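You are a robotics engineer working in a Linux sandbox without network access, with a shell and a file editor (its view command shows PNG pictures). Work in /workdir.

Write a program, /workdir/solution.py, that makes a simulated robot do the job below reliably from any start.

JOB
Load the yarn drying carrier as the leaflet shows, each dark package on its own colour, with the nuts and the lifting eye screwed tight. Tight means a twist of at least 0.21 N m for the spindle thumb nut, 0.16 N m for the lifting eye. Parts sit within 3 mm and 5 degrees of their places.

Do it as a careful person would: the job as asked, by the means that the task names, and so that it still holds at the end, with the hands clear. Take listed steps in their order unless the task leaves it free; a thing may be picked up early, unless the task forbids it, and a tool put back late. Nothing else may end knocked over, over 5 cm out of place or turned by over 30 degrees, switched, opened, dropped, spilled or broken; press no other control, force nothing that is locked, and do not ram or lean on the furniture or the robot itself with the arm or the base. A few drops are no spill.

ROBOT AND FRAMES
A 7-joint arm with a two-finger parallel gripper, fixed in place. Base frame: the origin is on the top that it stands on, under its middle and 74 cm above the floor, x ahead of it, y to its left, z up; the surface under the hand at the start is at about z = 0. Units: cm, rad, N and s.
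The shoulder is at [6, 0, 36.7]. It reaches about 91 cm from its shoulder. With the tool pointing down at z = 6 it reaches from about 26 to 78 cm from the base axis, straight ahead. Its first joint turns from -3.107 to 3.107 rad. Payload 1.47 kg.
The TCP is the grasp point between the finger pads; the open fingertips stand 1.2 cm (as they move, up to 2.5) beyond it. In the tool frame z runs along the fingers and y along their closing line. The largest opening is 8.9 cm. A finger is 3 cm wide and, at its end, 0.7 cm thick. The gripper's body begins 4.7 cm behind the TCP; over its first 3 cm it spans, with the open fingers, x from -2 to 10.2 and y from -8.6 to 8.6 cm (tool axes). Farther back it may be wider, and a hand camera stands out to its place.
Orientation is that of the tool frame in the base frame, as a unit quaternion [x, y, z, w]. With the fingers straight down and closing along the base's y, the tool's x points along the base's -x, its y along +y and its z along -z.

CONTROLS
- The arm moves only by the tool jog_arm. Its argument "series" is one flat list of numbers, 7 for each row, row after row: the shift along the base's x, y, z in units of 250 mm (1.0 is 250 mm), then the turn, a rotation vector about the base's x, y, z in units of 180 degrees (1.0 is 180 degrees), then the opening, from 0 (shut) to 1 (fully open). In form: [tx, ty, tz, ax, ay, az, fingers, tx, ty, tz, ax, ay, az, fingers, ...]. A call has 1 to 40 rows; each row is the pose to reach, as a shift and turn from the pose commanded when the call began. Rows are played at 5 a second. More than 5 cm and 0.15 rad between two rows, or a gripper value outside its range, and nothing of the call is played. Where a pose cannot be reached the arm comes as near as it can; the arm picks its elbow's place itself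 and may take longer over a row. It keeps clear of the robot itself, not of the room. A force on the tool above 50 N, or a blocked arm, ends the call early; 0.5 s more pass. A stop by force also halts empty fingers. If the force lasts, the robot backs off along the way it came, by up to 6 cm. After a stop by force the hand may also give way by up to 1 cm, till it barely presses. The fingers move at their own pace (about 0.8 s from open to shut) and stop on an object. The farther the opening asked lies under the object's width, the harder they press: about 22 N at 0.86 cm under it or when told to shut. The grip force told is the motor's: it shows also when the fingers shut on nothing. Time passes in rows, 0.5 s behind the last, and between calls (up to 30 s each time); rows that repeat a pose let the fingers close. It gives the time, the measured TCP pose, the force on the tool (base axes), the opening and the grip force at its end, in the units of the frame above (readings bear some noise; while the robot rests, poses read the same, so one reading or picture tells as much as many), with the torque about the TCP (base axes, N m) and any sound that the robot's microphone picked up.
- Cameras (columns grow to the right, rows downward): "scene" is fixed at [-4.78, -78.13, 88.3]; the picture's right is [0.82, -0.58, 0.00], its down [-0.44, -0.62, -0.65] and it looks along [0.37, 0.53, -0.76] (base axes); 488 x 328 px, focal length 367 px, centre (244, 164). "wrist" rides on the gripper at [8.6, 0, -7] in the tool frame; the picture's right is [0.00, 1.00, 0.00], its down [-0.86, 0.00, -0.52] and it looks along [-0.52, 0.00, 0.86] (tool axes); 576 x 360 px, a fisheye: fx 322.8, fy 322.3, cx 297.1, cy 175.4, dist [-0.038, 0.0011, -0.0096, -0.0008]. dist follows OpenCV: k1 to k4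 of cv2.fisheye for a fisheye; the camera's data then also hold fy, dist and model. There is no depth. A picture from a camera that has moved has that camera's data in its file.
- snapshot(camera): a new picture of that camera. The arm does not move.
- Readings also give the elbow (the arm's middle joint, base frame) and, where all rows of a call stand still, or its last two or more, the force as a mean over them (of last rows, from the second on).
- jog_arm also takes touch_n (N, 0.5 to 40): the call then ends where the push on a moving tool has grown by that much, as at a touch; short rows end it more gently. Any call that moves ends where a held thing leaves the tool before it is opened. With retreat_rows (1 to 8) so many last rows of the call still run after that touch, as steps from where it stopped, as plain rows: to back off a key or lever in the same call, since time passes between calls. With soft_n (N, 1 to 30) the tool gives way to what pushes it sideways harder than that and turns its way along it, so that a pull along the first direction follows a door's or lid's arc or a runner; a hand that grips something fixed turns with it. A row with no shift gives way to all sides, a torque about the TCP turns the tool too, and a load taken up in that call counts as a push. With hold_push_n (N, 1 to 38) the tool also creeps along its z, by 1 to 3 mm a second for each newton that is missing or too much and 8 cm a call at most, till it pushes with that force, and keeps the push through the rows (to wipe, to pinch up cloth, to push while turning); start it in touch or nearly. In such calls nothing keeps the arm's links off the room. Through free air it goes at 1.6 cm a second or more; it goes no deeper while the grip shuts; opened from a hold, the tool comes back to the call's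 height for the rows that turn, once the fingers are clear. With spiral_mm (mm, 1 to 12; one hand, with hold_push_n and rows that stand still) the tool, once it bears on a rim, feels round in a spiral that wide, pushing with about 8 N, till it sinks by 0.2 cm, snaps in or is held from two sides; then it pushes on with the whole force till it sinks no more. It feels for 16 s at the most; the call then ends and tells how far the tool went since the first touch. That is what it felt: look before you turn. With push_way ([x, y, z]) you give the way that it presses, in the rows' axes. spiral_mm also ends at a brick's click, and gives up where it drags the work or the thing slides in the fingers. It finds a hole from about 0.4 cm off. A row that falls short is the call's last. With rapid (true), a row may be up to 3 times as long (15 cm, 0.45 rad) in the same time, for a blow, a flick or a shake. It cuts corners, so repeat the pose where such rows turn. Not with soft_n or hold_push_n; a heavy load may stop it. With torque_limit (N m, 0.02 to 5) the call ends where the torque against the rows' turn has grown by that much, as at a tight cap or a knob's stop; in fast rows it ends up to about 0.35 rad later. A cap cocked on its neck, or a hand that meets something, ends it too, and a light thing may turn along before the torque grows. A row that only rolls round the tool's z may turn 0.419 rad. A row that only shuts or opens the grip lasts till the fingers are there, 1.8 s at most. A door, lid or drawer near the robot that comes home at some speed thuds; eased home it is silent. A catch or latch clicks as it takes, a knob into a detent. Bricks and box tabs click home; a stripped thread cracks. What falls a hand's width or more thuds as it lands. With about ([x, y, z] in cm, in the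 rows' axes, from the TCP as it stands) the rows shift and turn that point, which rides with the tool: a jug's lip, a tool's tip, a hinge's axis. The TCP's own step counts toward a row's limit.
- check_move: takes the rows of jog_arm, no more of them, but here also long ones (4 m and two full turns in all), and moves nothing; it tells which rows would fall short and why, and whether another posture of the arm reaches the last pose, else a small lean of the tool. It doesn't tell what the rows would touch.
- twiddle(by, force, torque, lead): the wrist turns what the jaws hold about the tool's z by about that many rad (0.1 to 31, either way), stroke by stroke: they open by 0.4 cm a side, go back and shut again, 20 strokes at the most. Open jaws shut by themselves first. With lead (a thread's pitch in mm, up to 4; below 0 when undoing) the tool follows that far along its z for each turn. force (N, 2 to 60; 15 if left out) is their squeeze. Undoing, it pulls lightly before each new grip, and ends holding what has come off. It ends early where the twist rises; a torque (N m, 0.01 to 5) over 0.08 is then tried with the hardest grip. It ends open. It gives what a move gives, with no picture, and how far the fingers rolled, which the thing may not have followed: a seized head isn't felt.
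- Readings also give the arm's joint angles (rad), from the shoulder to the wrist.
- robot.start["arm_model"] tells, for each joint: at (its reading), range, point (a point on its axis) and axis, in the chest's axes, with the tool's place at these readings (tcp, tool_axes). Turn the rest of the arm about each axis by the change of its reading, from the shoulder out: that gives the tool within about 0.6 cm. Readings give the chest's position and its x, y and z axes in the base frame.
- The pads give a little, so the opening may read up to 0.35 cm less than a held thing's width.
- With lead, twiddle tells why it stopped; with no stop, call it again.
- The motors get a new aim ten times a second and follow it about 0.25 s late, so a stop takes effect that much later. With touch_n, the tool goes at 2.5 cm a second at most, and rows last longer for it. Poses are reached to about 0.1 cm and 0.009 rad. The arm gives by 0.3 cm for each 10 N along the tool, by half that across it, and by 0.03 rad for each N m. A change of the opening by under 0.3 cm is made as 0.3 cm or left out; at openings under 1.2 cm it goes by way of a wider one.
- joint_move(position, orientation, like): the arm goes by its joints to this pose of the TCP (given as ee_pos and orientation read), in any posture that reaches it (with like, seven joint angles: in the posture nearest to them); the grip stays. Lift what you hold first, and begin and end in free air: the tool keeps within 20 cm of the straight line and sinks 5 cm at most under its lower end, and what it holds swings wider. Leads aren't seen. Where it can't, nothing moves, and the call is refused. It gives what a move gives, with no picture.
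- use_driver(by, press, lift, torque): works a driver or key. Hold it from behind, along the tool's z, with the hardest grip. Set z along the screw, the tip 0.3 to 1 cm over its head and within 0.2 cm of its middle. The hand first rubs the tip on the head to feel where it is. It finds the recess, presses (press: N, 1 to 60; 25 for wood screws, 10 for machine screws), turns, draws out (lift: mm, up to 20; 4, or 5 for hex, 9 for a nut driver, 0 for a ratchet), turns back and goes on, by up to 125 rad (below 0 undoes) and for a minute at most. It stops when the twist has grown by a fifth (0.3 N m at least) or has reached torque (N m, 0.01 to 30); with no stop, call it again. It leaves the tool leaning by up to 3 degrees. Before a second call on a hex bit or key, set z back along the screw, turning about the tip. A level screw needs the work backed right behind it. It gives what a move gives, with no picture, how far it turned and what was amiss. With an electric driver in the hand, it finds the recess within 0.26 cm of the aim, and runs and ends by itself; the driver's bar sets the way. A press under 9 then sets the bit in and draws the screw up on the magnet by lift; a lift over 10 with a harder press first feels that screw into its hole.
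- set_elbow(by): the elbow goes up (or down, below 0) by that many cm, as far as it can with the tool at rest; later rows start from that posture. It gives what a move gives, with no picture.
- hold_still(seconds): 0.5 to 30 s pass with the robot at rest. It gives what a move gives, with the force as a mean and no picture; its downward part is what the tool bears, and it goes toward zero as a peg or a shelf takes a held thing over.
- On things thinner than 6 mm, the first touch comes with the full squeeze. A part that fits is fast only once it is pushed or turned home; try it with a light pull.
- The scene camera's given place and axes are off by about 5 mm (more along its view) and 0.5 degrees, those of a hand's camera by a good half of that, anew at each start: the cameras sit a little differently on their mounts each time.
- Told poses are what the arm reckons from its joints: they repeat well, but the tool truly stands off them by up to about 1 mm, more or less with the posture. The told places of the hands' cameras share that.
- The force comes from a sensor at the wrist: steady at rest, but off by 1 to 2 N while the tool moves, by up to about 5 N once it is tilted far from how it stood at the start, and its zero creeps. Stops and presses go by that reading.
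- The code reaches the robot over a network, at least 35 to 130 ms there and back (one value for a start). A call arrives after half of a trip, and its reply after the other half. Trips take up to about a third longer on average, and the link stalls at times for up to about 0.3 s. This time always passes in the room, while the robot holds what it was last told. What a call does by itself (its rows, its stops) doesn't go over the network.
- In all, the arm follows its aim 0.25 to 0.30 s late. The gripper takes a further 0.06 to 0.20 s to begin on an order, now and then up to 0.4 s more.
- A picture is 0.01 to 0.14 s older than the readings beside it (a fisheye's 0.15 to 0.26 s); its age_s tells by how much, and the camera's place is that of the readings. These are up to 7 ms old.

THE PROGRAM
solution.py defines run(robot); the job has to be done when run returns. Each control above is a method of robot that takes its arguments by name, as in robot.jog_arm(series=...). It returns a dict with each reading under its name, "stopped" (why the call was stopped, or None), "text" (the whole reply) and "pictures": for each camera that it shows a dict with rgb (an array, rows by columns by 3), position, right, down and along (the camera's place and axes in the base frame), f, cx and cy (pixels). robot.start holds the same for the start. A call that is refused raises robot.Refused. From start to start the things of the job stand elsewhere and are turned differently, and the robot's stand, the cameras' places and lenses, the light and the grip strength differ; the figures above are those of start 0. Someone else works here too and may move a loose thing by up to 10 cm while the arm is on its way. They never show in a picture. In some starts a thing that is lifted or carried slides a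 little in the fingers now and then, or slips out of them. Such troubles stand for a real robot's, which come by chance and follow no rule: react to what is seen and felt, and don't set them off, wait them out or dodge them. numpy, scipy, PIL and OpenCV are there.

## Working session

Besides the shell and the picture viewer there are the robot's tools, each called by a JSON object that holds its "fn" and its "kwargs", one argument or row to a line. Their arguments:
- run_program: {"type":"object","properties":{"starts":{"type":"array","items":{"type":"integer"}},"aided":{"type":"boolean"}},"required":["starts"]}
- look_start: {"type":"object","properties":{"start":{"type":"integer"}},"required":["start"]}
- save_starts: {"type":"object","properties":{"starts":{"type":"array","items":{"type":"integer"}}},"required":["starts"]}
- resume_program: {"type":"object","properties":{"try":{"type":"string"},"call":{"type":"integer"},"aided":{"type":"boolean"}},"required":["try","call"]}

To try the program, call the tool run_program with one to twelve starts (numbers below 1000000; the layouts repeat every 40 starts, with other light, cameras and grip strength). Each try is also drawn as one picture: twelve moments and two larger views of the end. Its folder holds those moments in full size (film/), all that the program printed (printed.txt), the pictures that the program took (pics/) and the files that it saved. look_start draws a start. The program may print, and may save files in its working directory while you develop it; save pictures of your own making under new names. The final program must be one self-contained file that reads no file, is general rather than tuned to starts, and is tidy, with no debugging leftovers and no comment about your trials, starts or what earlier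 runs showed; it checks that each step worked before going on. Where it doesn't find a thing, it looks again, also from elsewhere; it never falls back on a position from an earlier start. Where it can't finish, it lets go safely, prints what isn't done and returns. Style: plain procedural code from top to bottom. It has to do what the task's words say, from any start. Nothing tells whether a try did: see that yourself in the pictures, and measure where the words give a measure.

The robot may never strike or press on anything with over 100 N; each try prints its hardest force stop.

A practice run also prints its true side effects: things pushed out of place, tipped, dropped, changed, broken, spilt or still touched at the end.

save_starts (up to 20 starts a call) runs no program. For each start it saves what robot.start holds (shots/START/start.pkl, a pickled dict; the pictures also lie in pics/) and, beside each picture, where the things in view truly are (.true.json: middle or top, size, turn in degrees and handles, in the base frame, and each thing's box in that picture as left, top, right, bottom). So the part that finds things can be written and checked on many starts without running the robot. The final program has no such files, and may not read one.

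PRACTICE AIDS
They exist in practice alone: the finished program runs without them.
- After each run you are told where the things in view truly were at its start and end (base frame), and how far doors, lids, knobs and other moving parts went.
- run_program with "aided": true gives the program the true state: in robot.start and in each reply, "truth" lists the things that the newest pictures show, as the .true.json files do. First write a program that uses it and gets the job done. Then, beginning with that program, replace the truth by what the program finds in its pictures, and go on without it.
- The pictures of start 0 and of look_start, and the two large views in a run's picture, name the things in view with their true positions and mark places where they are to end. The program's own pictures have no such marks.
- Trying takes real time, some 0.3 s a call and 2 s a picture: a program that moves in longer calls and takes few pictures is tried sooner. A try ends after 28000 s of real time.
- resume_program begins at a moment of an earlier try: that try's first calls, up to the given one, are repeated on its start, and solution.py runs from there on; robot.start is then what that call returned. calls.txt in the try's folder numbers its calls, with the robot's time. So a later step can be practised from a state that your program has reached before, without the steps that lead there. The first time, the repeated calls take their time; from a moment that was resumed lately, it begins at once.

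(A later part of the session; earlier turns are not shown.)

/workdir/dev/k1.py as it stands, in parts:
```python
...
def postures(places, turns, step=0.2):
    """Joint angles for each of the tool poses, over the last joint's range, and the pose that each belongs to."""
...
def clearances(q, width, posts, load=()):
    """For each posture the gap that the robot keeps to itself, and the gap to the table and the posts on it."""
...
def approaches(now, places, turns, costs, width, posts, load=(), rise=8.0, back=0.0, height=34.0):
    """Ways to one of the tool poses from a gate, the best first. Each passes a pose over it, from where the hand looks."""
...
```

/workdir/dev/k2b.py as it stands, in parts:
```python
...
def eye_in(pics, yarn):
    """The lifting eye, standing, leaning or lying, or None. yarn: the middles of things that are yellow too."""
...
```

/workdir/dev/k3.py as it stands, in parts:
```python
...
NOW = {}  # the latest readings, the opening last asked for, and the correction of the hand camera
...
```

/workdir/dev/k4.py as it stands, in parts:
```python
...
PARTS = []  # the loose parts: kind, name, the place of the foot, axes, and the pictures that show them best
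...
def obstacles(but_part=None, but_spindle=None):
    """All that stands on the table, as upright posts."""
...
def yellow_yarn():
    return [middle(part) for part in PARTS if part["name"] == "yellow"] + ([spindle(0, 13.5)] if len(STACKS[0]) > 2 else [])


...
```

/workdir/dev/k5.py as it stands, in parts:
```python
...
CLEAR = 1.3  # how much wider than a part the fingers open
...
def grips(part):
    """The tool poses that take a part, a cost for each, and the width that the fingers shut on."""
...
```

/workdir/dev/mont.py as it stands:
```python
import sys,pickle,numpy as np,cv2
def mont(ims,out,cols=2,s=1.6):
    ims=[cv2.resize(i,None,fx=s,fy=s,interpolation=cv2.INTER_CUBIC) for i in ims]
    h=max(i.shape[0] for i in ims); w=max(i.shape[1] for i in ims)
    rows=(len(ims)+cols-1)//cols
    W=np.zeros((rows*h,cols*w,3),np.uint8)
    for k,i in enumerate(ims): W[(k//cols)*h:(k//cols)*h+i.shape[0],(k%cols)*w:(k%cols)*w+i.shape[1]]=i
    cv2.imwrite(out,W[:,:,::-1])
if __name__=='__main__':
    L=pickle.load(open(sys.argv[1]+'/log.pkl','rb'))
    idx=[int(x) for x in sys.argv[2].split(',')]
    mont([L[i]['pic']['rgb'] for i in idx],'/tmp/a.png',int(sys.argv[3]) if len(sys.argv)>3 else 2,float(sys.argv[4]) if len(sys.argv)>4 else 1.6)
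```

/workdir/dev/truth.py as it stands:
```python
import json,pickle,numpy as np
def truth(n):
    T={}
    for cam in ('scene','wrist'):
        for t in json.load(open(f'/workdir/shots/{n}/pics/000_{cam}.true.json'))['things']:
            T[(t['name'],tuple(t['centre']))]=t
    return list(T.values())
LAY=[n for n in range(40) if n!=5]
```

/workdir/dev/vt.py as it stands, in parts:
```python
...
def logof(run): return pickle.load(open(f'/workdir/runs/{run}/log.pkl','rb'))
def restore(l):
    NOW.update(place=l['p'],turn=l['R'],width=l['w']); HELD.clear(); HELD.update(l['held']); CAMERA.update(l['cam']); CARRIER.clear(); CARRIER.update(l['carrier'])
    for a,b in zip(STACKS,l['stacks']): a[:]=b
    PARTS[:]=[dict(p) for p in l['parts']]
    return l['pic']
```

{"fn": "run_program", "kwargs": {
  "starts": [0,1,2,3,4,6,7,8,10,11,14,23],
  "aided": true
}}

```text
start 0: the program ran to its end; ended at 113 s after 59 calls; force stops 0; side effects: none; picture: runs/020_start0/film.png
truly, at the start (base frame, cm): drying carrier middle [26.8, -17.5, 9.2], turned -91.0 degrees; red yarn package middle [40.6, 11.7, 3.5], turned -114.0 degrees; pink yarn package middle [20.6, 22.6, 3.4], turned -96.0 degrees; package spacer middle [38.9, -62.6, 0.6], turned 130.0 degrees; top plate middle [30.0, -34.8, 1.1], turned -90.0 degrees; green yarn package middle [19.3, 10.8, 3.4], turned 83.0 degrees; yellow yarn package middle [27.9, 13.8, 3.4], turned 13.0 degrees; package spacer middle [39.5, -43.0, 1.1], turned -90.0 degrees; top plate middle [26.1, -41.8, 1.1], turned 0.0 degrees; blue yarn package middle [30.0, 21.6, 3.4], turned -96.0 degrees; white yarn package middle [39.5, 20.7, 3.4], turned -96.0 degrees; package spacer middle [39.5, -51.2, 1.1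], turned -90.0 degrees; top plate middle [33.0, -52.6, 1.1], turned -1.0 degrees; spindle thumb nut middle [22.2, -32.8, 1.4], turned 139.0 degrees; spindle thumb nut middle [20.5, -43.0, 1.4], turned -90.0 degrees; spindle thumb nut middle [22.2, -48.8, 1.4], turned -30.0 degrees
truly, at the end (base frame, cm): drying carrier middle [26.8, -17.5, 9.2], turned -91.0 degrees; red yarn package middle [40.6, 11.7, 3.5], turned -114.0 degrees; pink yarn package middle [20.6, 22.6, 3.4], turned -96.0 degrees; package spacer middle [38.9, -62.6, 0.6], turned 130.0 degrees; top plate middle [30.0, -34.8, 1.1], turned -90.0 degrees; green yarn package middle [19.3, 10.8, 3.4], turned 83.0 degrees; yellow yarn package middle [27.9, 13.8, 3.4], turned 13.0 degrees; package spacer middle [39.5, -43.0, 1.1], turned -90.0 degrees; top plate middle [26.1, -41.8, 1.1], turned 0.0 degrees; blue yarn package middle [30.0, 21.6, 3.4], turned -96.0 degrees; white yarn package middle [39.5, 20.7, 3.4], turned -96.0 degrees; package spacer middle [39.5, -51.2, 1.1], turned -90.0 degrees; top plate middle [33.0, -52.6, 1.1], turned -1.0 degrees; spindle thumb nut middle [22.2, -32.8, 1.4], turned 139.0 degrees; spindle thumb nut middle [20.5, -43.0, 1.4], turned -90.0 degrees; spindle thumb nut middle [22.2, -48.8, 1.4], turned -30.0 degrees
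eye False
stacks [0, 0, 0, 0] t 112 cpu 39

start 1: the program ran to its end; ended at 110 s after 58 calls; force stops 0; side effects: none; picture: runs/020_start1/film.png
truly, at the start (base frame, cm): drying carrier middle [26.6, 18.9, 9.2], turned -86.0 degrees; red yarn package middle [41.3, 42.8, 3.5], turned 114.0 degrees; pink yarn package middle [17.1, 51.4, 3.5], turned 28.0 degrees; package spacer middle [37.5, 1.0, 1.1], turned -89.0 degrees; top plate middle [28.0, 0.8, 1.1], turned -89.0 degrees; green yarn package middle [20.1, 38.0, 3.4], turned -88.0 degrees; yellow yarn package middle [29.6, 38.3, 3.4], turned -88.0 degrees; package spacer middle [37.6, -7.2, 1.1], turned -89.0 degrees; top plate middle [28.1, -7.4, 1.1], turned -89.0 degrees; blue yarn package middle [25.1, 56.0, 3.5], turned 89.0 degrees; white yarn package middle [38.5, 54.7, 3.4], turned -88.0 degrees; package spacer middle [37.7, -15.4, 1.1], turned -89.0 degrees; top plate middle [28.2, -15.6, 1.1], turned -89.0 degrees; spindle thumb nut middle [18.5, 0.7, 1.4], turned -89.0 degrees; spindle thumb nut middle [20.7, -8.1, 1.4], turned -153.0 degrees; spindle thumb nut middle [20.5, -17.1, 1.4], turned 84.0 degrees
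truly, at the end (base frame, cm): drying carrier middle [26.6, 18.9, 9.2], turned -86.0 degrees; red yarn package middle [41.3, 42.8, 3.5], turned 114.0 degrees; pink yarn package middle [17.1, 51.4, 3.5], turned 28.0 degrees; package spacer middle [37.5, 1.0, 1.1], turned -89.0 degrees; top plate middle [28.0, 0.8, 1.1], turned -89.0 degrees; green yarn package middle [20.1, 38.0, 3.4], turned -88.0 degrees; yellow yarn package middle [29.6, 38.3, 3.4], turned -88.0 degrees; package spacer middle [37.6, -7.2, 1.1], turned -89.0 degrees; top plate middle [28.1, -7.4, 1.1], turned -89.0 degrees; blue yarn package middle [25.1, 56.0, 3.5], turned 89.0 degrees; white yarn package middle [38.5, 54.7, 3.4], turned -88.0 degrees; package spacer middle [37.7, -15.4, 1.1], turned -89.0 degrees; top plate middle [28.2, -15.6, 1.1], turned -89.0 degrees; spindle thumb nut middle [18.5, 0.7, 1.4], turned -89.0 degrees; spindle thumb nut middle [20.7, -8.1, 1.4], turned -153.0 degrees; spindle thumb nut middle [20.5, -17.1, 1.4], turned 84.0 degrees
eye False
stacks [0, 0, 0, 0] t 110 cpu 36

start 2: the program ran to its end; ended at 107 s after 59 calls; force stops 0; side effects: none; picture: runs/020_start2/film.png
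truly, at the start (base frame, cm): drying carrier middle [26.6, 13.3, 9.2], turned -85.0 degrees; red yarn package middle [38.7, 38.0, 3.4], turned 59.0 degrees; pink yarn package middle [20.5, 50.3, 3.4], turned -89.0 degrees; package spacer middle [39.5, -4.8, 1.1], turned -90.0 degrees; top plate middle [30.0, -4.8, 1.1], turned -90.0 degrees; green yarn package middle [26.3, 35.5, 3.4], turned -79.0 degrees; yellow yarn package middle [27.5, 52.8, 3.5], turned -1.0 degrees; package spacer middle [39.5, -13.0, 1.1], turned -90.0 degrees; top plate middle [30.0, -13.0, 1.1], turned -90.0 degrees; blue yarn package middle [29.1, 44.4, 3.4], turned 75.0 degrees; white yarn package middle [39.5, 50.6, 3.4], turned -89.0 degrees; package spacer middle [36.9, -33.9, 0.6], turned 16.0 degrees; top plate middle [27.3, -33.7, 0.6], turned -168.0 degrees; spindle thumb nut middle [20.5, -4.8, 1.4], turned -90.0 degrees; spindle thumb nut middle [22.5, -12.1, 1.4], turned 134.0 degrees; spindle thumb nut middle [20.5, -21.2, 1.4], turned -90.0 degrees
truly, at the end (base frame, cm): drying carrier middle [26.6, 13.3, 9.2], turned -85.0 degrees; red yarn package middle [38.7, 38.0, 3.4], turned 59.0 degrees; pink yarn package middle [20.5, 50.3, 3.4], turned -89.0 degrees; package spacer middle [39.5, -4.8, 1.1], turned -90.0 degrees; top plate middle [30.0, -4.8, 1.1], turned -90.0 degrees; green yarn package middle [26.3, 35.5, 3.4], turned -79.0 degrees; yellow yarn package middle [27.5, 52.8, 3.5], turned -1.0 degrees; package spacer middle [39.5, -13.0, 1.1], turned -90.0 degrees; top plate middle [30.0, -13.0, 1.1], turned -90.0 degrees; blue yarn package middle [29.1, 44.4, 3.4], turned 75.0 degrees; white yarn package middle [39.5, 50.6, 3.4], turned -89.0 degrees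; package spacer middle [36.9, -33.9, 0.6], turned 16.0 degrees; top plate middle [27.3, -33.7, 0.6], turned -168.0 degrees; spindle thumb nut middle [20.5, -4.8, 1.4], turned -90.0 degrees; spindle thumb nut middle [22.5, -12.1, 1.4], turned 134.0 degrees; spindle thumb nut middle [20.5, -21.2, 1.4], turned -90.0 degrees
eye False
stacks [0, 0, 0, 0] t 107 cpu 37

start 3: the program ran to its end; ended at 176 s after 99 calls; force stops 0; side effects: none; picture: runs/020_start3/film.png
truly, at the start (base frame, cm): drying carrier middle [25.4, 19.8, 9.2], turned -85.0 degrees; red yarn package middle [40.8, 42.6, 3.5], turned 90.0 degrees; pink yarn package middle [20.7, 55.5, 3.4], turned -94.0 degrees; package spacer middle [39.1, 1.0, 1.1], turned -92.0 degrees; top plate middle [29.6, 1.2, 1.1], turned -92.0 degrees; green yarn package middle [18.9, 44.7, 3.4], turned 1.0 degrees; yellow yarn package middle [28.9, 47.0, 3.4], turned -99.0 degrees; package spacer middle [38.9, -7.2, 1.1], turned -92.0 degrees; top plate middle [29.4, -7.0, 1.1], turned -92.0 degrees; blue yarn package middle [30.2, 54.8, 3.4], turned -94.0 degrees; white yarn package middle [39.7, 54.1, 3.4], turned -94.0 degrees; package spacer middle [26.0, -27.5, 0.6], turned 34.0 degrees; top plate middle [33.0, -15.6, 1.1], turned -104.0 degrees; spindle thumb nut middle [20.1, 1.5, 1.4], turned -92.0 degrees; spindle thumb nut middle [20.0, -9.8, 1.4], turned -5.0 degrees; spindle thumb nut middle [19.7, -14.9, 1.4], turned -92.0 degrees
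truly, at the end (base frame, cm): drying carrier middle [24.4, 19.6, 9.2], turned -85.0 degrees; red yarn package middle [40.8, 42.6, 3.5], turned 90.0 degrees; pink yarn package middle [20.7, 55.5, 3.4], turned -94.0 degrees; package spacer middle [39.1, 1.0, 1.1], turned -92.0 degrees; top plate middle [29.6, 1.2, 1.1], turned -92.0 degrees; green yarn package middle [18.9, 44.7, 3.4], turned 1.0 degrees; yellow yarn package middle [28.9, 47.0, 3.4], turned -99.0 degrees; package spacer middle [38.9, -7.2, 1.1], turned -92.0 degrees; top plate middle [29.4, -7.0, 1.1], turned -92.0 degrees; blue yarn package middle [30.2, 54.8, 3.4], turned -94.0 degrees; white yarn package middle [39.7, 54.1, 3.4], turned -94.0 degrees; package spacer middle [26.0, -27.5, 0.6], turned 34.0 degrees; top plate middle [33.0, -15.6, 1.1], turned -104.0 degrees; spindle thumb nut middle [20.1, 1.5, 1.4], turned -92.0 degrees; spindle thumb nut middle [20.0, -9.8, 1.4], turned -5.0 degrees; spindle thumb nut middle [19.7, -14.9, 1.4], turned -92.0 degrees
eye False
stacks [0, 0, 0, 0] t 176 cpu 38

start 4: the program ran to its end; ended at 178 s after 97 calls; force stops 0; side effects: none; picture: runs/020_start4/film.png
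truly, at the start (base frame, cm): drying carrier middle [24.3, 22.6, 9.2], turned -88.0 degrees; red yarn package middle [37.4, 42.5, 3.4], turned -95.0 degrees; pink yarn package middle [23.4, 51.8, 3.4], turned 113.0 degrees; package spacer middle [36.5, 6.7, 1.1], turned -97.0 degrees; top plate middle [29.1, -25.2, 0.6], turned 112.0 degrees; green yarn package middle [18.4, 44.2, 3.4], turned -95.0 degrees; yellow yarn package middle [27.9, 43.4, 3.4], turned -95.0 degrees; package spacer middle [39.0, -20.9, 0.6], turned -130.0 degrees; top plate middle [30.0, -3.0, 1.1], turned -90.0 degrees; blue yarn package middle [24.3, 61.5, 3.4], turned -143.0 degrees; white yarn package middle [41.1, 61.0, 3.6], turned -152.0 degrees; package spacer middle [39.5, -11.2, 1.1], turned -90.0 degrees; top plate middle [30.0, -11.2, 1.1], turned -90.0 degrees; spindle thumb nut middle [23.1, 7.9, 1.4], turned -138.0 degrees; spindle thumb nut middle [20.8, -6.8, 1.4], turned 3.0 degrees; spindle thumb nut middle [22.6, -1.1, 1.4], turned -66.0 degrees
truly, at the end (base frame, cm): drying carrier middle [24.3, 22.6, 9.2], turned -88.0 degrees; red yarn package middle [37.4, 42.5, 3.4], turned -95.0 degrees; pink yarn package middle [23.4, 51.8, 3.4], turned 113.0 degrees; package spacer middle [36.5, 6.7, 1.1], turned -97.0 degrees; top plate middle [29.1, -25.2, 0.6], turned 112.0 degrees; green yarn package middle [18.4, 44.2, 3.4], turned -95.0 degrees; yellow yarn package middle [27.9, 43.4, 3.4], turned -95.0 degrees; package spacer middle [39.0, -20.9, 0.6], turned -130.0 degrees; top plate middle [30.0, -3.0, 1.1], turned -90.0 degrees; blue yarn package middle [24.3, 61.5, 3.4], turned -143.0 degrees; white yarn package middle [41.1, 61.0, 3.6], turned -152.0 degrees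; package spacer middle [39.5, -11.2, 1.1], turned -90.0 degrees; top plate middle [30.0, -11.2, 1.1], turned -90.0 degrees; spindle thumb nut middle [23.1, 7.9, 1.4], turned -138.0 degrees; spindle thumb nut middle [20.8, -6.8, 1.4], turned 3.0 degrees; spindle thumb nut middle [22.6, -1.1, 1.4], turned -66.0 degrees
eye False
stacks [0, 0, 0, 0] t 178 cpu 37

start 6: the program ran to its end; ended at 114 s after 57 calls; force stops 0; side effects: none; picture: runs/020_start6/film.png
truly, at the start (base frame, cm): drying carrier middle [26.9, 7.8, 9.2], turned -87.0 degrees; red yarn package middle [49.8, 39.9, 2.9], turned 72.0 degrees; pink yarn package middle [19.8, 39.4, 3.4], turned 157.0 degrees; package spacer middle [38.3, -14.2, 1.1], turned 163.0 degrees; top plate middle [26.9, -15.2, 1.1], turned 36.0 degrees; green yarn package middle [20.5, 28.0, 3.4], turned -90.0 degrees; yellow yarn package middle [30.0, 28.0, 3.4], turned -90.0 degrees; package spacer middle [34.2, -40.0, 0.6], turned -24.0 degrees; top plate middle [26.8, -24.0, 1.1], turned -159.0 degrees; blue yarn package middle [30.0, 44.0, 3.4], turned -90.0 degrees; white yarn package middle [39.5, 44.0, 3.4], turned -90.0 degrees; package spacer middle [39.5, -26.2, 1.1], turned -90.0 degrees; top plate middle [26.2, -35.4, 0.6], turned 15.0 degrees; spindle thumb nut middle [20.5, -9.8, 1.4], turned -90.0 degrees; spindle thumb nut middle [20.5, -18.0, 1.4], turned -90.0 degrees; spindle thumb nut middle [20.5, -26.2, 1.4], turned -90.0 degrees
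truly, at the end (base frame, cm): drying carrier middle [26.9, 7.8, 9.2], turned -87.0 degrees; red yarn package middle [49.8, 39.9, 2.9], turned 72.0 degrees; pink yarn package middle [19.8, 39.4, 3.4], turned 157.0 degrees; package spacer middle [38.3, -14.2, 1.1], turned 163.0 degrees; top plate middle [26.9, -15.2, 1.1], turned 36.0 degrees; green yarn package middle [20.5, 28.0, 3.4], turned -90.0 degrees; yellow yarn package middle [30.0, 28.0, 3.4], turned -90.0 degrees; package spacer middle [34.2, -40.0, 0.6], turned -24.0 degrees; top plate middle [26.8, -24.0, 1.1], turned -159.0 degrees; blue yarn package middle [30.0, 44.0, 3.4], turned -90.0 degrees; white yarn package middle [39.5, 44.0, 3.4], turned -90.0 degrees; package spacer middle [39.5, -26.2, 1.1], turned -90.0 degrees; top plate middle [26.2, -35.4, 0.6], turned 15.0 degrees; spindle thumb nut middle [20.5, -9.8, 1.4], turned -90.0 degrees; spindle thumb nut middle [20.5, -18.0, 1.4], turned -90.0 degrees; spindle thumb nut middle [20.5, -26.2, 1.4], turned -90.0 degrees
eye False
stacks [0, 0, 0, 0] t 114 cpu 36

start 7: the program ran to its end; ended at 220 s after 103 calls; force stops 0; side effects: none; picture: runs/020_start7/film.png
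truly, at the start (base frame, cm): drying carrier middle [26.7, 23.6, 9.2], turned -85.0 degrees; red yarn package middle [49.0, 52.9, 2.9], turned 86.0 degrees; pink yarn package middle [21.3, 51.7, 3.4], turned -41.0 degrees; package spacer middle [39.5, 5.2, 1.1], turned -90.0 degrees; top plate middle [30.0, 5.2, 1.1], turned -90.0 degrees; green yarn package middle [20.5, 43.1, 3.4], turned -90.0 degrees; yellow yarn package middle [30.0, 43.0, 3.4], turned -90.0 degrees; package spacer middle [37.5, -23.4, 0.6], turned -34.0 degrees; top plate middle [34.5, -2.8, 1.1], turned -53.0 degrees; blue yarn package middle [30.0, 59.0, 3.4], turned -90.0 degrees; white yarn package middle [41.5, 61.8, 3.7], turned 17.0 degrees; package spacer middle [39.5, -11.2, 1.1], turned -90.0 degrees; top plate middle [25.7, -20.3, 0.6], turned 117.0 degrees; spindle thumb nut middle [20.5, 5.2, 1.4], turned -90.0 degrees; spindle thumb nut middle [22.6, -1.1, 1.4], turned -100.0 degrees; spindle thumb nut middle [32.5, -12.1, 1.4], turned -175.0 degrees
truly, at the end (base frame, cm): drying carrier middle [26.7, 23.6, 9.2], turned -85.0 degrees; red yarn package middle [49.0, 52.9, 2.9], turned 86.0 degrees; pink yarn package middle [21.3, 51.7, 3.4], turned -41.0 degrees; package spacer middle [39.5, 5.2, 1.1], turned -90.0 degrees; top plate middle [30.0, 5.2, 1.1], turned -90.0 degrees; green yarn package middle [20.5, 43.1, 3.4], turned -90.0 degrees; yellow yarn package middle [30.0, 43.0, 3.4], turned -90.0 degrees; package spacer middle [37.5, -23.4, 0.6], turned -34.0 degrees; top plate middle [34.5, -2.8, 1.1], turned -53.0 degrees; blue yarn package middle [30.0, 59.0, 3.4], turned -90.0 degrees; white yarn package middle [41.5, 61.8, 3.7], turned 17.0 degrees; package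 spacer middle [39.5, -11.2, 1.1], turned -90.0 degrees; top plate middle [25.7, -20.3, 0.6], turned 117.0 degrees; spindle thumb nut middle [20.5, 5.2, 1.4], turned -90.0 degrees; spindle thumb nut middle [22.6, -1.1, 1.4], turned -100.0 degrees; spindle thumb nut middle [32.5, -12.1, 1.4], turned -175.0 degrees
eye False
stacks [0, 0, 0, 0] t 220 cpu 78

start 8: the program ran to its end; ended at 108 s after 57 calls; force stops 0; side effects: none; picture: runs/020_start8/film.png
truly, at the start (base frame, cm): drying carrier middle [27.3, 23.7, 9.2], turned -97.0 degrees; red yarn package middle [40.1, 45.8, 3.4], turned -87.0 degrees; pink yarn package middle [20.5, 61.0, 3.4], turned -87.0 degrees; package spacer middle [39.5, 5.2, 1.1], turned -90.0 degrees; top plate middle [30.0, 5.2, 1.1], turned -90.0 degrees; green yarn package middle [19.0, 49.2, 3.5], turned -16.0 degrees; yellow yarn package middle [27.1, 53.2, 3.4], turned 11.0 degrees; package spacer middle [39.5, -3.0, 1.1], turned -90.0 degrees; top plate middle [30.0, -3.0, 1.1], turned -90.0 degrees; blue yarn package middle [30.0, 61.4, 3.4], turned -87.0 degrees; white yarn package middle [39.4, 61.8, 3.4], turned -87.0 degrees; package spacer middle [37.7, -21.6, 0.6], turned 164.0 degrees; top plate middle [27.4, -20.7, 0.6], turned -48.0 degrees; spindle thumb nut middle [22.4, 5.6, 1.4], turned 22.0 degrees; spindle thumb nut middle [22.5, -0.5, 1.4], turned 176.0 degrees; spindle thumb nut middle [20.5, -11.2, 1.4], turned -90.0 degrees
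truly, at the end (base frame, cm): drying carrier middle [27.3, 23.7, 9.2], turned -97.0 degrees; red yarn package middle [40.1, 45.8, 3.4], turned -87.0 degrees; pink yarn package middle [20.5, 61.0, 3.4], turned -87.0 degrees; package spacer middle [39.5, 5.2, 1.1], turned -90.0 degrees; top plate middle [30.0, 5.2, 1.1], turned -90.0 degrees; green yarn package middle [19.0, 49.2, 3.5], turned -16.0 degrees; yellow yarn package middle [27.1, 53.2, 3.4], turned 11.0 degrees; package spacer middle [39.5, -3.0, 1.1], turned -90.0 degrees; top plate middle [30.0, -3.0, 1.1], turned -90.0 degrees; blue yarn package middle [30.0, 61.4, 3.4], turned -87.0 degrees; white yarn package middle [39.4, 61.8, 3.4], turned -87.0 degrees; package spacer middle [37.7, -21.6, 0.6], turned 164.0 degrees; top plate middle [27.4, -20.7, 0.6], turned -48.0 degrees; spindle thumb nut middle [22.4, 5.6, 1.4], turned 22.0 degrees; spindle thumb nut middle [22.5, -0.5, 1.4], turned 176.0 degrees; spindle thumb nut middle [20.5, -11.2, 1.4], turned -90.0 degrees
eye False
stacks [0, 0, 0, 0] t 108 cpu 36

start 10: the program ran to its end; ended at 163 s after 98 calls; force stops 0; side effects: none; picture: runs/020_start10/film.png
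truly, at the start (base frame, cm): drying carrier middle [25.1, 13.3, 9.2], turned -88.0 degrees; red yarn package middle [39.0, 36.2, 3.4], turned -4.0 degrees; pink yarn package middle [21.5, 50.1, 3.4], turned -95.0 degrees; package spacer middle [39.5, -4.8, 1.1], turned -90.0 degrees; top plate middle [30.0, -4.8, 1.1], turned -90.0 degrees; green yarn package middle [20.2, 34.2, 3.4], turned -95.0 degrees; yellow yarn package middle [27.2, 41.6, 3.4], turned -127.0 degrees; package spacer middle [39.5, -13.0, 1.1], turned -90.0 degrees; top plate middle [26.2, -31.4, 0.6], turned 79.0 degrees; blue yarn package middle [31.0, 49.3, 3.4], turned -95.0 degrees; white yarn package middle [40.4, 48.5, 3.4], turned -95.0 degrees; package spacer middle [39.5, -21.2, 1.1], turned -90.0 degrees; top plate middle [37.3, -33.0, 0.6], turned -19.0 degrees; spindle thumb nut middle [23.4, -3.8, 1.4], turned -142.0 degrees; spindle thumb nut middle [21.7, -10.9, 1.4], turned 102.0 degrees; spindle thumb nut middle [20.5, -21.2, 1.4], turned -90.0 degrees
truly, at the end (base frame, cm): drying carrier middle [24.8, 12.4, 9.2], turned -88.0 degrees; red yarn package middle [39.0, 36.2, 3.4], turned -4.0 degrees; pink yarn package middle [21.5, 50.1, 3.4], turned -95.0 degrees; package spacer middle [39.5, -4.8, 1.1], turned -90.0 degrees; top plate middle [30.0, -4.8, 1.1], turned -90.0 degrees; green yarn package middle [20.2, 34.2, 3.4], turned -95.0 degrees; yellow yarn package middle [27.2, 41.6, 3.4], turned -127.0 degrees; package spacer middle [39.5, -13.0, 1.1], turned -90.0 degrees; top plate middle [26.2, -31.4, 0.6], turned 79.0 degrees; blue yarn package middle [31.0, 49.3, 3.4], turned -95.0 degrees; white yarn package middle [40.4, 48.5, 3.4], turned -95.0 degrees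; spindle thumb nut middle [23.4, -3.8, 1.4], turned -142.0 degrees; spindle thumb nut middle [21.7, -10.9, 1.4], turned 102.0 degrees; spindle thumb nut middle [20.5, -21.2, 1.4], turned -90.0 degrees; lifting eye middle [9.0, 37.4, 10.0], turned 0.0 degrees; package tray middle [30.3, 41.3, 1.8], turned -95.0 degrees
eye False
stacks [0, 0, 0, 0] t 163 cpu 37

start 11: the program ran to its end; ended at 113 s after 59 calls; force stops 0; side effects: none; picture: runs/020_start11/film.png
truly, at the start (base frame, cm): drying carrier middle [32.9, 14.3, 9.2], turned -180.0 degrees; red yarn package middle [37.4, 30.2, 3.6], turned -93.0 degrees; pink yarn package middle [20.5, 49.0, 3.4], turned -90.0 degrees; package spacer middle [39.5, -4.8, 1.1], turned -90.0 degrees; top plate middle [30.0, -4.8, 1.1], turned -90.0 degrees; green yarn package middle [19.6, 36.4, 3.4], turned -27.0 degrees; yellow yarn package middle [30.0, 33.0, 3.4], turned -90.0 degrees; package spacer middle [39.5, -13.0, 1.1], turned -90.0 degrees; top plate middle [31.8, -17.8, 1.1], turned -65.0 degrees; blue yarn package middle [30.6, 44.3, 3.4], turned -134.0 degrees; white yarn package middle [39.5, 49.0, 3.4], turned -90.0 degrees; package spacer middle [27.5, -30.8, 0.6], turned 59.0 degrees; top plate middle [38.0, -31.3, 0.6], turned -17.0 degrees; spindle thumb nut middle [23.0, -4.1, 1.4], turned -4.0 degrees; spindle thumb nut middle [20.5, -13.0, 1.4], turned -90.0 degrees; spindle thumb nut middle [22.3, -22.4, 1.4], turned -117.0 degrees
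truly, at the end (base frame, cm): drying carrier middle [32.9, 14.3, 9.2], turned -180.0 degrees; red yarn package middle [37.4, 30.2, 3.6], turned -93.0 degrees; pink yarn package middle [20.5, 49.0, 3.4], turned -90.0 degrees; package spacer middle [39.5, -4.8, 1.1], turned -90.0 degrees; top plate middle [30.0, -4.8, 1.1], turned -90.0 degrees; green yarn package middle [19.6, 36.4, 3.4], turned -27.0 degrees; yellow yarn package middle [30.0, 33.0, 3.4], turned -90.0 degrees; package spacer middle [39.5, -13.0, 1.1], turned -90.0 degrees; top plate middle [31.8, -17.8, 1.1], turned -65.0 degrees; blue yarn package middle [30.6, 44.3, 3.4], turned -134.0 degrees; white yarn package middle [39.5, 49.0, 3.4], turned -90.0 degrees; package spacer middle [27.5, -30.8, 0.6], turned 59.0 degrees; top plate middle [38.0, -31.3, 0.6], turned -17.0 degrees; spindle thumb nut middle [23.0, -4.1, 1.4], turned -4.0 degrees; spindle thumb nut middle [20.5, -13.0, 1.4], turned -90.0 degrees; spindle thumb nut middle [22.3, -22.4, 1.4], turned -117.0 degrees
eye False
stacks [0, 0, 0, 0] t 113 cpu 36

start 14: the program ran to its end; ended at 107 s after 57 calls; force stops 0; side effects: none; picture: runs/020_start14/film.png
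truly, at the start (base frame, cm): drying carrier middle [39.2, -3.7, 9.2], turned -39.0 degrees; red yarn package middle [58.3, 2.5, 3.4], turned -135.0 degrees; pink yarn package middle [55.1, 17.2, 3.4], turned 39.0 degrees; package spacer middle [3.3, -30.2, 0.6], turned 112.0 degrees; top plate middle [8.2, -44.0, 0.6], turned 136.0 degrees; green yarn package middle [44.9, 15.9, 3.4], turned -135.0 degrees; yellow yarn package middle [51.6, 9.2, 3.4], turned -135.0 degrees; package spacer middle [25.8, -30.0, 1.1], turned -135.0 degrees; top plate middle [22.5, -23.5, 1.1], turned -159.0 degrees; blue yarn package middle [66.7, 19.5, 3.5], turned -32.0 degrees; white yarn package middle [70.0, 10.2, 3.5], turned -28.0 degrees; package spacer middle [20.0, -35.8, 1.1], turned -135.0 degrees; top plate middle [13.3, -29.1, 1.1], turned -135.0 degrees; spindle thumb nut middle [18.2, -10.8, 1.4], turned -135.0 degrees; spindle thumb nut middle [12.4, -16.6, 1.4], turned -135.0 degrees; lifting eye middle [51.4, 21.4, 1.4], turned 162.0 degrees
truly, at the end (base frame, cm): drying carrier middle [39.2, -3.7, 9.2], turned -39.0 degrees; red yarn package middle [58.3, 2.5, 3.4], turned -135.0 degrees; pink yarn package middle [55.1, 17.2, 3.4], turned 39.0 degrees; package spacer middle [3.3, -30.2, 0.6], turned 112.0 degrees; top plate middle [8.2, -44.0, 0.6], turned 136.0 degrees; green yarn package middle [44.9, 15.9, 3.4], turned -135.0 degrees; yellow yarn package middle [51.6, 9.2, 3.4], turned -135.0 degrees; package spacer middle [25.8, -30.0, 1.1], turned -135.0 degrees; top plate middle [22.5, -23.5, 1.1], turned -159.0 degrees; blue yarn package middle [66.7, 19.5, 3.5], turned -32.0 degrees; white yarn package middle [70.0, 10.2, 3.5], turned -28.0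 degrees; package spacer middle [20.0, -35.8, 1.1], turned -135.0 degrees; top plate middle [13.3, -29.1, 1.1], turned -135.0 degrees; spindle thumb nut middle [18.2, -10.8, 1.4], turned -135.0 degrees; spindle thumb nut middle [12.4, -16.6, 1.4], turned -135.0 degrees; spindle thumb nut middle [8.5, -21.4, 1.4], turned -12.0 degrees
eye False
stacks [0, 0, 0, 0] t 107 cpu 35

start 23: the program ran to its end; ended at 187 s after 94 calls; force stops 0; side effects: none; picture: runs/020_start23/film.png
truly, at the start (base frame, cm): drying carrier middle [26.0, 8.3, 9.2], turned -94.0 degrees; red yarn package middle [38.9, 30.0, 3.4], turned -86.0 degrees; pink yarn package middle [18.9, 44.7, 3.4], turned -86.0 degrees; package spacer middle [39.5, -9.8, 1.1], turned -90.0 degrees; top plate middle [30.0, -9.8, 1.1], turned -90.0 degrees; green yarn package middle [20.0, 28.7, 3.4], turned -86.0 degrees; yellow yarn package middle [29.4, 29.3, 3.4], turned -86.0 degrees; package spacer middle [39.5, -18.0, 1.1], turned -90.0 degrees; top plate middle [32.4, -21.6, 1.1], turned -163.0 degrees; blue yarn package middle [28.4, 45.3, 3.4], turned -86.0 degrees; white yarn package middle [37.9, 45.9, 3.4], turned -86.0 degrees; package spacer middle [37.6, -38.7, 0.6], turned -147.0 degrees; top plate middle [25.2, -33.8, 0.6], turned -3.0 degrees; spindle thumb nut middle [25.3, -3.6, 1.8], turned -7.0 degrees; spindle thumb nut middle [20.5, -18.0, 1.4], turned -90.0 degrees; spindle thumb nut middle [21.6, -23.7, 1.4], turned -156.0 degrees
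truly, at the end (base frame, cm): drying carrier middle [26.0, 8.3, 9.2], turned -94.0 degrees; red yarn package middle [38.9, 30.0, 3.4], turned -86.0 degrees; pink yarn package middle [18.9, 44.7, 3.4], turned -86.0 degrees; green yarn package middle [20.0, 28.7, 3.4], turned -86.0 degrees; yellow yarn package middle [29.4, 29.3, 3.4], turned -86.0 degrees; blue yarn package middle [28.4, 45.3, 3.4], turned -86.0 degrees; white yarn package middle [37.9, 45.9, 3.4], turned -86.0 degrees; top plate middle [25.2, -33.8, 0.6], turned -3.0 degrees; spindle thumb nut middle [20.5, -18.0, 1.4], turned -90.0 degrees; spindle thumb nut middle [21.6, -23.7, 1.4], turned -156.0 degrees; lifting eye middle [6.5, 40.1, 10.0], turned -30.0 degrees; package tray middle [28.9, 37.3, 1.8], turned -86.0 degrees
eye False
stacks [0, 0, 0, 0] t 187 cpu 40
```

```bash
cd /workdir; for n in 0 1; do echo == $n; sed -n '/found/,$p' runs/020_start$n/trace.txt | tail -n +2 | cut -c1-200; done; for n in 3 ; do echo == $n; sed -n '/found/,$p' runs/020_start$n/trace.txt | tail -n +2 | cut -c1-220; done
```

```text
== 0
 > inspect_eye {eye [34.97  2.16  1.69]} t=73
  snap 12 [33.73  4.01 34.55]
  snap 13 [ 25.94 -19.72  34.54]
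  snap 14 [37.1  10.33 34.57]
  snap 15 [22.93 22.29 34.55]
  < eye_in  = {eye [34.95  2.11  1.37]}
 < inspect_eye  = True
 > take {eye [34.95  2.11  1.37]} t=109
  way 0 None
 < take  = False
 > free_hand  t=109
 < free_hand  = True
== 1
 > inspect_eye {eye [21.45 49.85  0.72]} t=72
  snap 12 [46.65 40.69 34.54]
  snap 13 [34.73 51.71 34.57]
  snap 14 [ 5.88 48.41 34.54]
  snap 15 [18.15 38.12 34.51]
  < eye_in  = {eye [21.4  49.63  1.09]}
 < inspect_eye  = True
 > take {eye [21.4  49.63  1.09]} t=106
  way 0 None
 < take  = False
 > free_hand  t=106
 < free_hand  = True
== 3
 > inspect_eye {eye [34.41 46.51  0.56]} t=73
  snap 12 [37.63 29.58 34.52]
  snap 13 [47.78 35.75 34.59]
  snap 14 [26.38 55.58 34.55]
  snap 15 [15.9  48.73 34.59]
  < eye_in  = {eye [34.35 46.66  0.42]}
 < inspect_eye  = True
 > take {eye [34.35 46.66  0.42]} t=104
  way 131 rank 0 cost 1.0 z[ 0.  0. -1.] x[-0.08 -1.   -0.  ] q[ 0.97  0.41  0.06  1.91 -0.03  0.83  2.7 ]
  snap 16 [34.36 46.53 27.49]
  < recheck { } {eye [34.35 46.66  0.42]} = True
  #64 jog_arm {'touch_n': 5} p [34.28 46.49 19.49] w 3.6 F [0.2, -0.1, -0.6] T [0.02, 0.04, 0.01]   
  < reach_down  = True
  < shut_on {eye [34.35 46.66  0.42]} 1.10 = True
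 < take  = True
 > screw_on 3 t=120
  > hover 3 3.00 t=120
   way 151 rank 0 cost 0.6 z[-0.   -0.01 -1.  ] x[-0.5  -0.87  0.01] q[ 0.45 -0.54  0.37  2.84  0.25  0.84  2.7 ]
   snap 17 [25.43 19.7  39.38]
     fit measure_eye ([ 0.24 -0.11  0.95], z[ 0.01 -0.   -1.  ], 0.73)
   < measure_eye  = True
     held [-0.22  0.   19.06] [ 0.01 -0.   -1.  ] -> [-0.   -0.04 18.79] [ 0.01 -0.   -1.  ]
   < aim { } 3 = [25.55 19.72 -0.  ]
   snap 18 [25.58 19.97 32.4 ]
     fit measure_eye ([ 0.25 -0.11  0.9 ], z[ 0.01 -0.   -1.  ], 0.77)
   < measure_eye  = True
     held [-0.   -0.04 18.79] [ 0.01 -0.   -1.  ] -> [ 0.01 -0.11 18.75] [ 0.01 -0.   -1.  ]
   < aim { } 3 = [25.55 19.71 -0.  ]
   snap 19 [25.63 19.97 25.37]
     fit measure_eye ([ 0.29 -0.09  0.81], z[ 0.01 -0.   -1.  ], 0.68)
   < measure_eye  = True
     held [ 0.01 -0.11 18.75] [ 0.01 -0.   -1.  ] -> [-0.02 -0.16 18.66] [ 0.02  0.   -1.  ]
   < aim { } 3 = [25.52 19.71 -0.  ]
  < hover  = True
  #83 jog_arm {'touch_n': 3, 'soft_n': 1.5} p [25.48 19.91 22.87] w 1.0 F [-2.9, -0.2, -3.0] T [0.02, -0.03, 0.03] STOP stopped in row 4: the force on the tool changed by as much as was asked; the commanded pose now lies
  #84 jog_arm {'touch_n': 3, 'soft_n': 1.5} p [25.47 19.9  22.87] w 1.0 F [-1.2, -0.5, -2.9] T [0.03, -0.01, 0.01] STOP stopped in row 2: the force on the tool changed by as much as was asked; the commanded pose now lies
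  #85 jog_arm {'hold_push_n': 5, 'spiral_mm': 3, 'push_way': [0, 0, -1]} p [25.43 19.9  22.85] w 1.0 F [6.3, -3.6, -2.2] T [-0.03, -0.06, 0.02]  {'the tool went since the first touch': [-0.04, -0.02, -0.02]} 
 < screw_on  = False
 > free_hand  t=154
  > put_down  t=155
   way 130 rank 0 cost 0.3 z[ 0.01 -0.01 -1.  ] x[ 0.86 -0.5   0.02] q[ 1.48  0.13  0.07  2.32 -0.03  0.71  2.1 ]
   snap 20 [ 7.15 44.17 44.05]
   #94 jog_arm {'touch_n': 3} p [ 7.22 44.21 19.59] w 1.0 F [-0.3, -0.3, -2.5] T [0.05, -0.05, 0.01] STOP stopped in row 9: the force on the tool changed by as much as was asked; the commanded pose now lies on the ro {'s
   #95 jog_arm {'touch_n': 3} p [ 7.22 44.22 19.59] w 1.0 F [0.1, 0.0, -2.7] T [-0.01, 0.0, 0.0] STOP stopped in row 2: the force on the tool changed by as much as was asked; the commanded pose now lies on the ro {'stopp
  < put_down  = True
 < free_hand  = True
```

```bash
cd /workdir; for n in 4 10 23; do echo == $n; sed -n '/inspect_eye  =/,$p' runs/020_start$n/trace.txt | grep -E "#|held|aim|take \{" | cut -c1-150; done; grep -h "^ *#" runs/016_start10/*.txt runs/017_start10/*.txt | cut -c1-170 | grep -E "touch|spiral" | head
```

```text
== 4
 > take {eye [33.27 50.95  0.44]} t=106
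  #63 jog_arm {'touch_n': 5} p [33.25 50.81 19.42] w 3.59 F [0.4, 0.2, 0.3] T [-0.04, 0.06, 0.01]   
     held [-0.16 -0.   19.12] [ 0.01  0.   -1.  ] -> [-0.05 -0.06 19.21] [-0.    0.01 -1.  ]
   < aim { } 3 = [24.33 22.53 -0.  ]
     held [-0.05 -0.06 19.21] [-0.    0.01 -1.  ] -> [-0.06 -0.02 19.23] [-0.  0. -1.]
   < aim { } 3 = [24.37 22.54 -0.  ]
     held [-0.06 -0.02 19.23] [-0.  0. -1.] -> [ 0.02 -0.07 19.11] [-0.01  0.01 -1.  ]
   < aim { } 3 = [24.32 22.51 -0.  ]
  #82 jog_arm {'touch_n': 3, 'soft_n': 1.5} p [24.46 22.58 22.98] w 1.0 F [0.8, 1.2, -2.4] T [-0.01, -0.01, 0.0] STOP stopped in row 6: the force on t
  #83 jog_arm {'touch_n': 3, 'soft_n': 1.5} p [24.46 22.59 22.98] w 1.0 F [0.5, 0.8, -2.2] T [-0.03, -0.01, 0.01] STOP stopped in row 2: the force on 
  #84 jog_arm {'hold_push_n': 5, 'spiral_mm': 3, 'push_way': [0, 0, -1]} p [24.24 22.5  22.94] w 1.0 F [1.0, 1.0, 0.6] T [0.05, -0.04, -0.01]  {'the t
   #92 jog_arm {'touch_n': 3} p [ 6.47 49.03 19.01] w 1.0 F [0.0, 0.2, -1.5] T [-0.06, 0.0, -0.01] STOP stopped in row 15: the force on the tool chang
   #93 jog_arm {'touch_n': 3} p [ 6.48 49.08 19.01] w 1.0 F [0.0, 0.3, -1.8] T [-0.06, 0.03, 0.0] STOP stopped in row 3: the force on the tool changed
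== 10
 > take {eye [31.79 34.75  0.56]} t=102
  #64 jog_arm {'touch_n': 5} p [31.84 34.61 19.54] w 3.6 F [0.0, 0.0, -0.2] T [0.0, 0.0, 0.0]   
     held [-0.   -0.   19.08] [-0.  0. -1.] -> [ 0.16  0.01 19.02] [-0. -0. -1.]
   < aim { } 3 = [25.13 13.5  -0.  ]
     held [ 0.16  0.01 19.02] [-0. -0. -1.] -> [ 0.25 -0.02 18.94] [-0.01 -0.   -1.  ]
   < aim { } 3 = [25.11 13.49 -0.  ]
     held [ 0.25 -0.02 18.94] [-0.01 -0.   -1.  ] -> [ 0.19 -0.07 19.03] [-0.01  0.   -1.  ]
   < aim { } 3 = [25.11 13.47 -0.  ]
  #82 jog_arm {'touch_n': 3, 'soft_n': 1.5} p [25.17 13.37 23.04] w 1.0 F [0.4, -0.1, -3.0] T [0.0, -0.05, 0.0] STOP stopped in row 5: the force on th
  #83 jog_arm {'touch_n': 3, 'soft_n': 1.5} p [25.17 13.36 23.04] w 1.0 F [0.4, 0.0, -2.9] T [0.0, 0.01, 0.01] STOP stopped in row 3: the force on the
  #84 jog_arm {'hold_push_n': 5, 'spiral_mm': 3, 'push_way': [0, 0, -1]} p [25.17 13.35 23.04] w 1.0 F [1.0, 2.5, -3.1] T [0.06, -0.07, -0.01] STOP st
   #93 jog_arm {'touch_n': 3} p [ 8.38 37.46 20.11] w 1.0 F [-0.2, 0.2, -2.3] T [-0.02, -0.02, 0.0] STOP stopped in row 8: the force on the tool chang
   #94 jog_arm {'touch_n': 3} p [ 8.38 37.48 20.11] w 1.0 F [-0.2, 0.1, -2.4] T [-0.01, -0.02, 0.01] STOP stopped in row 2: the force on the tool chan
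== 23
 > take {eye [33.1  37.84  0.5 ]} t=118
  #64 jog_arm {'touch_n': 5} p [33.5  37.58 19.51] w 3.55 F [0.3, -0.1, 0.6] T [0.01, 0.04, 0.01]   
     held [-0.42 -0.   19.  ] [ 0.03  0.   -1.  ] -> [-0.12  0.03 18.69] [ 0.02  0.01 -1.  ]
   < aim { } 3 = [26.05  8.11 -0.  ]
     held [-0.12  0.03 18.69] [ 0.02  0.01 -1.  ] -> [ 0.06 -0.07 18.62] [ 0.01  0.01 -1.  ]
   < aim { } 3 = [26.02  8.12 -0.  ]
     held [ 0.06 -0.07 18.62] [ 0.01  0.01 -1.  ] -> [ 0.07 -0.06 18.58] [ 0.01  0.01 -1.  ]
   < aim { } 3 = [26.01  8.18 -0.  ]
  #80 jog_arm {'touch_n': 3, 'soft_n': 1.5} p [26.03  8.22 22.87] w 1.01 F [-4.9, 0.1, -4.9] T [-0.01, -0.15, 0.02] STOP stopped in row 3: the force o
  #81 jog_arm {'touch_n': 3, 'soft_n': 1.5} p [26.31  8.28 23.19] w 1.01 F [-0.2, -0.1, -1.9] T [0.01, -0.03, 0.0] STOP stopped in row 2: the force on
  #82 jog_arm {'hold_push_n': 5, 'spiral_mm': 3, 'push_way': [0, 0, -1]} p [26.41  8.06 22.89] w 1.01 F [0.4, 1.6, 2.5] T [0.36, 0.01, 0.01]  {'the to
   #89 jog_arm {'touch_n': 3} p [ 6.8  40.16 18.98] w 1.01 F [0.3, 0.1, -1.9] T [-0.01, 0.03, 0.01] STOP stopped in row 12: the force on the tool chan
   #90 jog_arm {'touch_n': 3} p [ 6.8  40.2  18.98] w 1.01 F [0.4, -0.1, -2.1] T [0.02, 0.05, 0.01] STOP stopped in row 3: the force on the tool chang
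 #52 jog_arm {'touch_n': 5} p [31.77 34.83 19.72] w 5.8 F [0.0, 0.1, 0.2] T [-0.01, 0.0, 0.0]   
 #93 jog_arm {'touch_n': 3} p [25.75 13.46 23.48] w 4.12 F [0.1, 0.0, -2.7] T [-0.01, 0.01, 0.0] STOP stopped in row 7: the force on the tool changed by as much as was as
 #94 jog_arm {'touch_n': 4.5} p [25.77 13.43 23.41] w 4.12 F [-0.1, 0.2, -2.5] T [-0.03, -0.02, 0.01] STOP stopped in row 3: the force on the tool changed by as much as w
 #95 jog_arm {'touch_n': 6} p [25.54 13.36 23.04] w 4.12 F [-6.9, 0.6, 0.1] T [-0.04, 0.13, -0.04] STOP stopped in row 3: the force on the tool changed by as much as was 
 #98 jog_arm {'hold_push_n': 5, 'spiral_mm': 3, 'push_way': [0, 0, -1]} p [25.5  13.35 23.04] w 4.12 F [1.2, 0.7, -2.3] T [0.0, -0.05, 0.01] STOP stopped in row 5: it san
```

View /workdir/runs/020_start3/film.png

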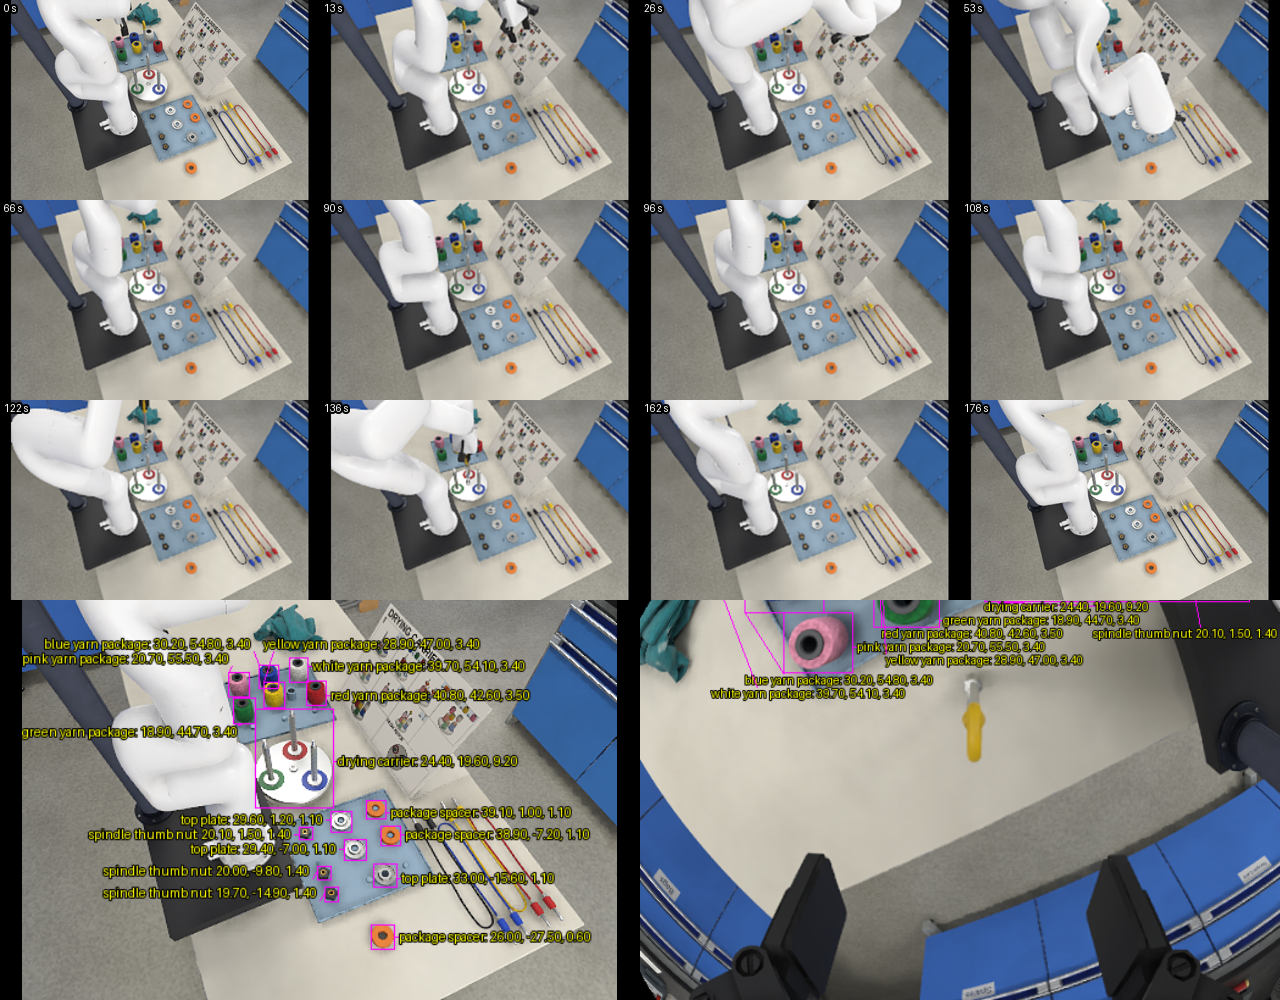

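```bash
cd /workdir; grep -h "spiral" runs/020_start{3,4,10,23}/trace.txt | cut -c85-420; cat > dev/t5.py <<'E'
from vt import *
import sys
for n in [0,1,2,6,8,11,14]:
    L=logof(f'020_start{n}'); restore(L[-1]); NOW['q']=np.array([0,-.3,0,2.2,0,1.4,0.])
    pics=[l['pic'] for l in L[-4:]]
    eye=eye_in(pics,yellow_yarn()); PARTS[:]=[p for p in PARTS if p['name']!='eye']
    places,turns,costs,width=grips(eye)
    for posts,tag in ((obstacles(),'all'),(obstacles()[:1],'none')):
        q,index=postures(places,turns); own,room=clearances(q,width+CLEAR,posts)
        w=approaches(NOW['q'],places,turns,costs,width+CLEAR,posts,[[0,0,2.6,.55]],rise=20,height=44)
        print(n,tag,eye['place'],eye['turn'][:,2],len(q),'own ok',(own>.4).sum(),'room ok',(room>.15).sum(),'max room %.2f'%room.max(),'ways',len(w))
print(places[:6],turns[:6,:,2])
E
python3 dev/t5.py
```

```text
.9  22.85] w 1.0 F [6.3, -3.6, -2.2] T [-0.03, -0.06, 0.02]  {'the tool went since the first touch': [-0.04, -0.02, -0.02]} 
.5  22.94] w 1.0 F [1.0, 1.0, 0.6] T [0.05, -0.04, -0.01]  {'the tool went since the first touch': [-0.26, -0.09, -0.03]} 
.35 23.04] w 1.0 F [1.0, 2.5, -3.1] T [0.06, -0.07, -0.01] STOP stopped in row 5: it sank and bears again, or is held from two sides; the commanded pose is now the measured o {'the tool went since the first touch': [-0.02, -0.03, 0.0], 'stopped in row 5': 'it sank and bears again, or is held from two sides; the commanded pose is now t
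.06 22.89] w 1.01 F [0.4, 1.6, 2.5] T [0.36, 0.01, 0.01]  {'the tool went since the first touch': [0.03, -0.25, 0.0]} 
0 all [34.95  2.11  1.37] [-0.99  0.13  0.01] 40 own ok 0 room ok 0 max room -21.72 ways 0
0 none [34.95  2.11  1.37] [-0.99  0.13  0.01] 40 own ok 0 room ok 0 max room -21.72 ways 0Traceback (most recent call last):
  File "/workdir/dev/t5.py", line 11, in <module>
    print(n,tag,eye['place'],eye['turn'][:,2],len(q),'own ok',(own>.4).sum(),'room ok',(room>.15).sum(),'max room %.2f'%room.max(),'ways',len(w))
                                                                                                                        ~~~~~~~~^^
    return umr_maximum(a, axis, None, out, keepdims, initial, where)
ValueError: zero-size array to reduction operation maximum which has no identity
```

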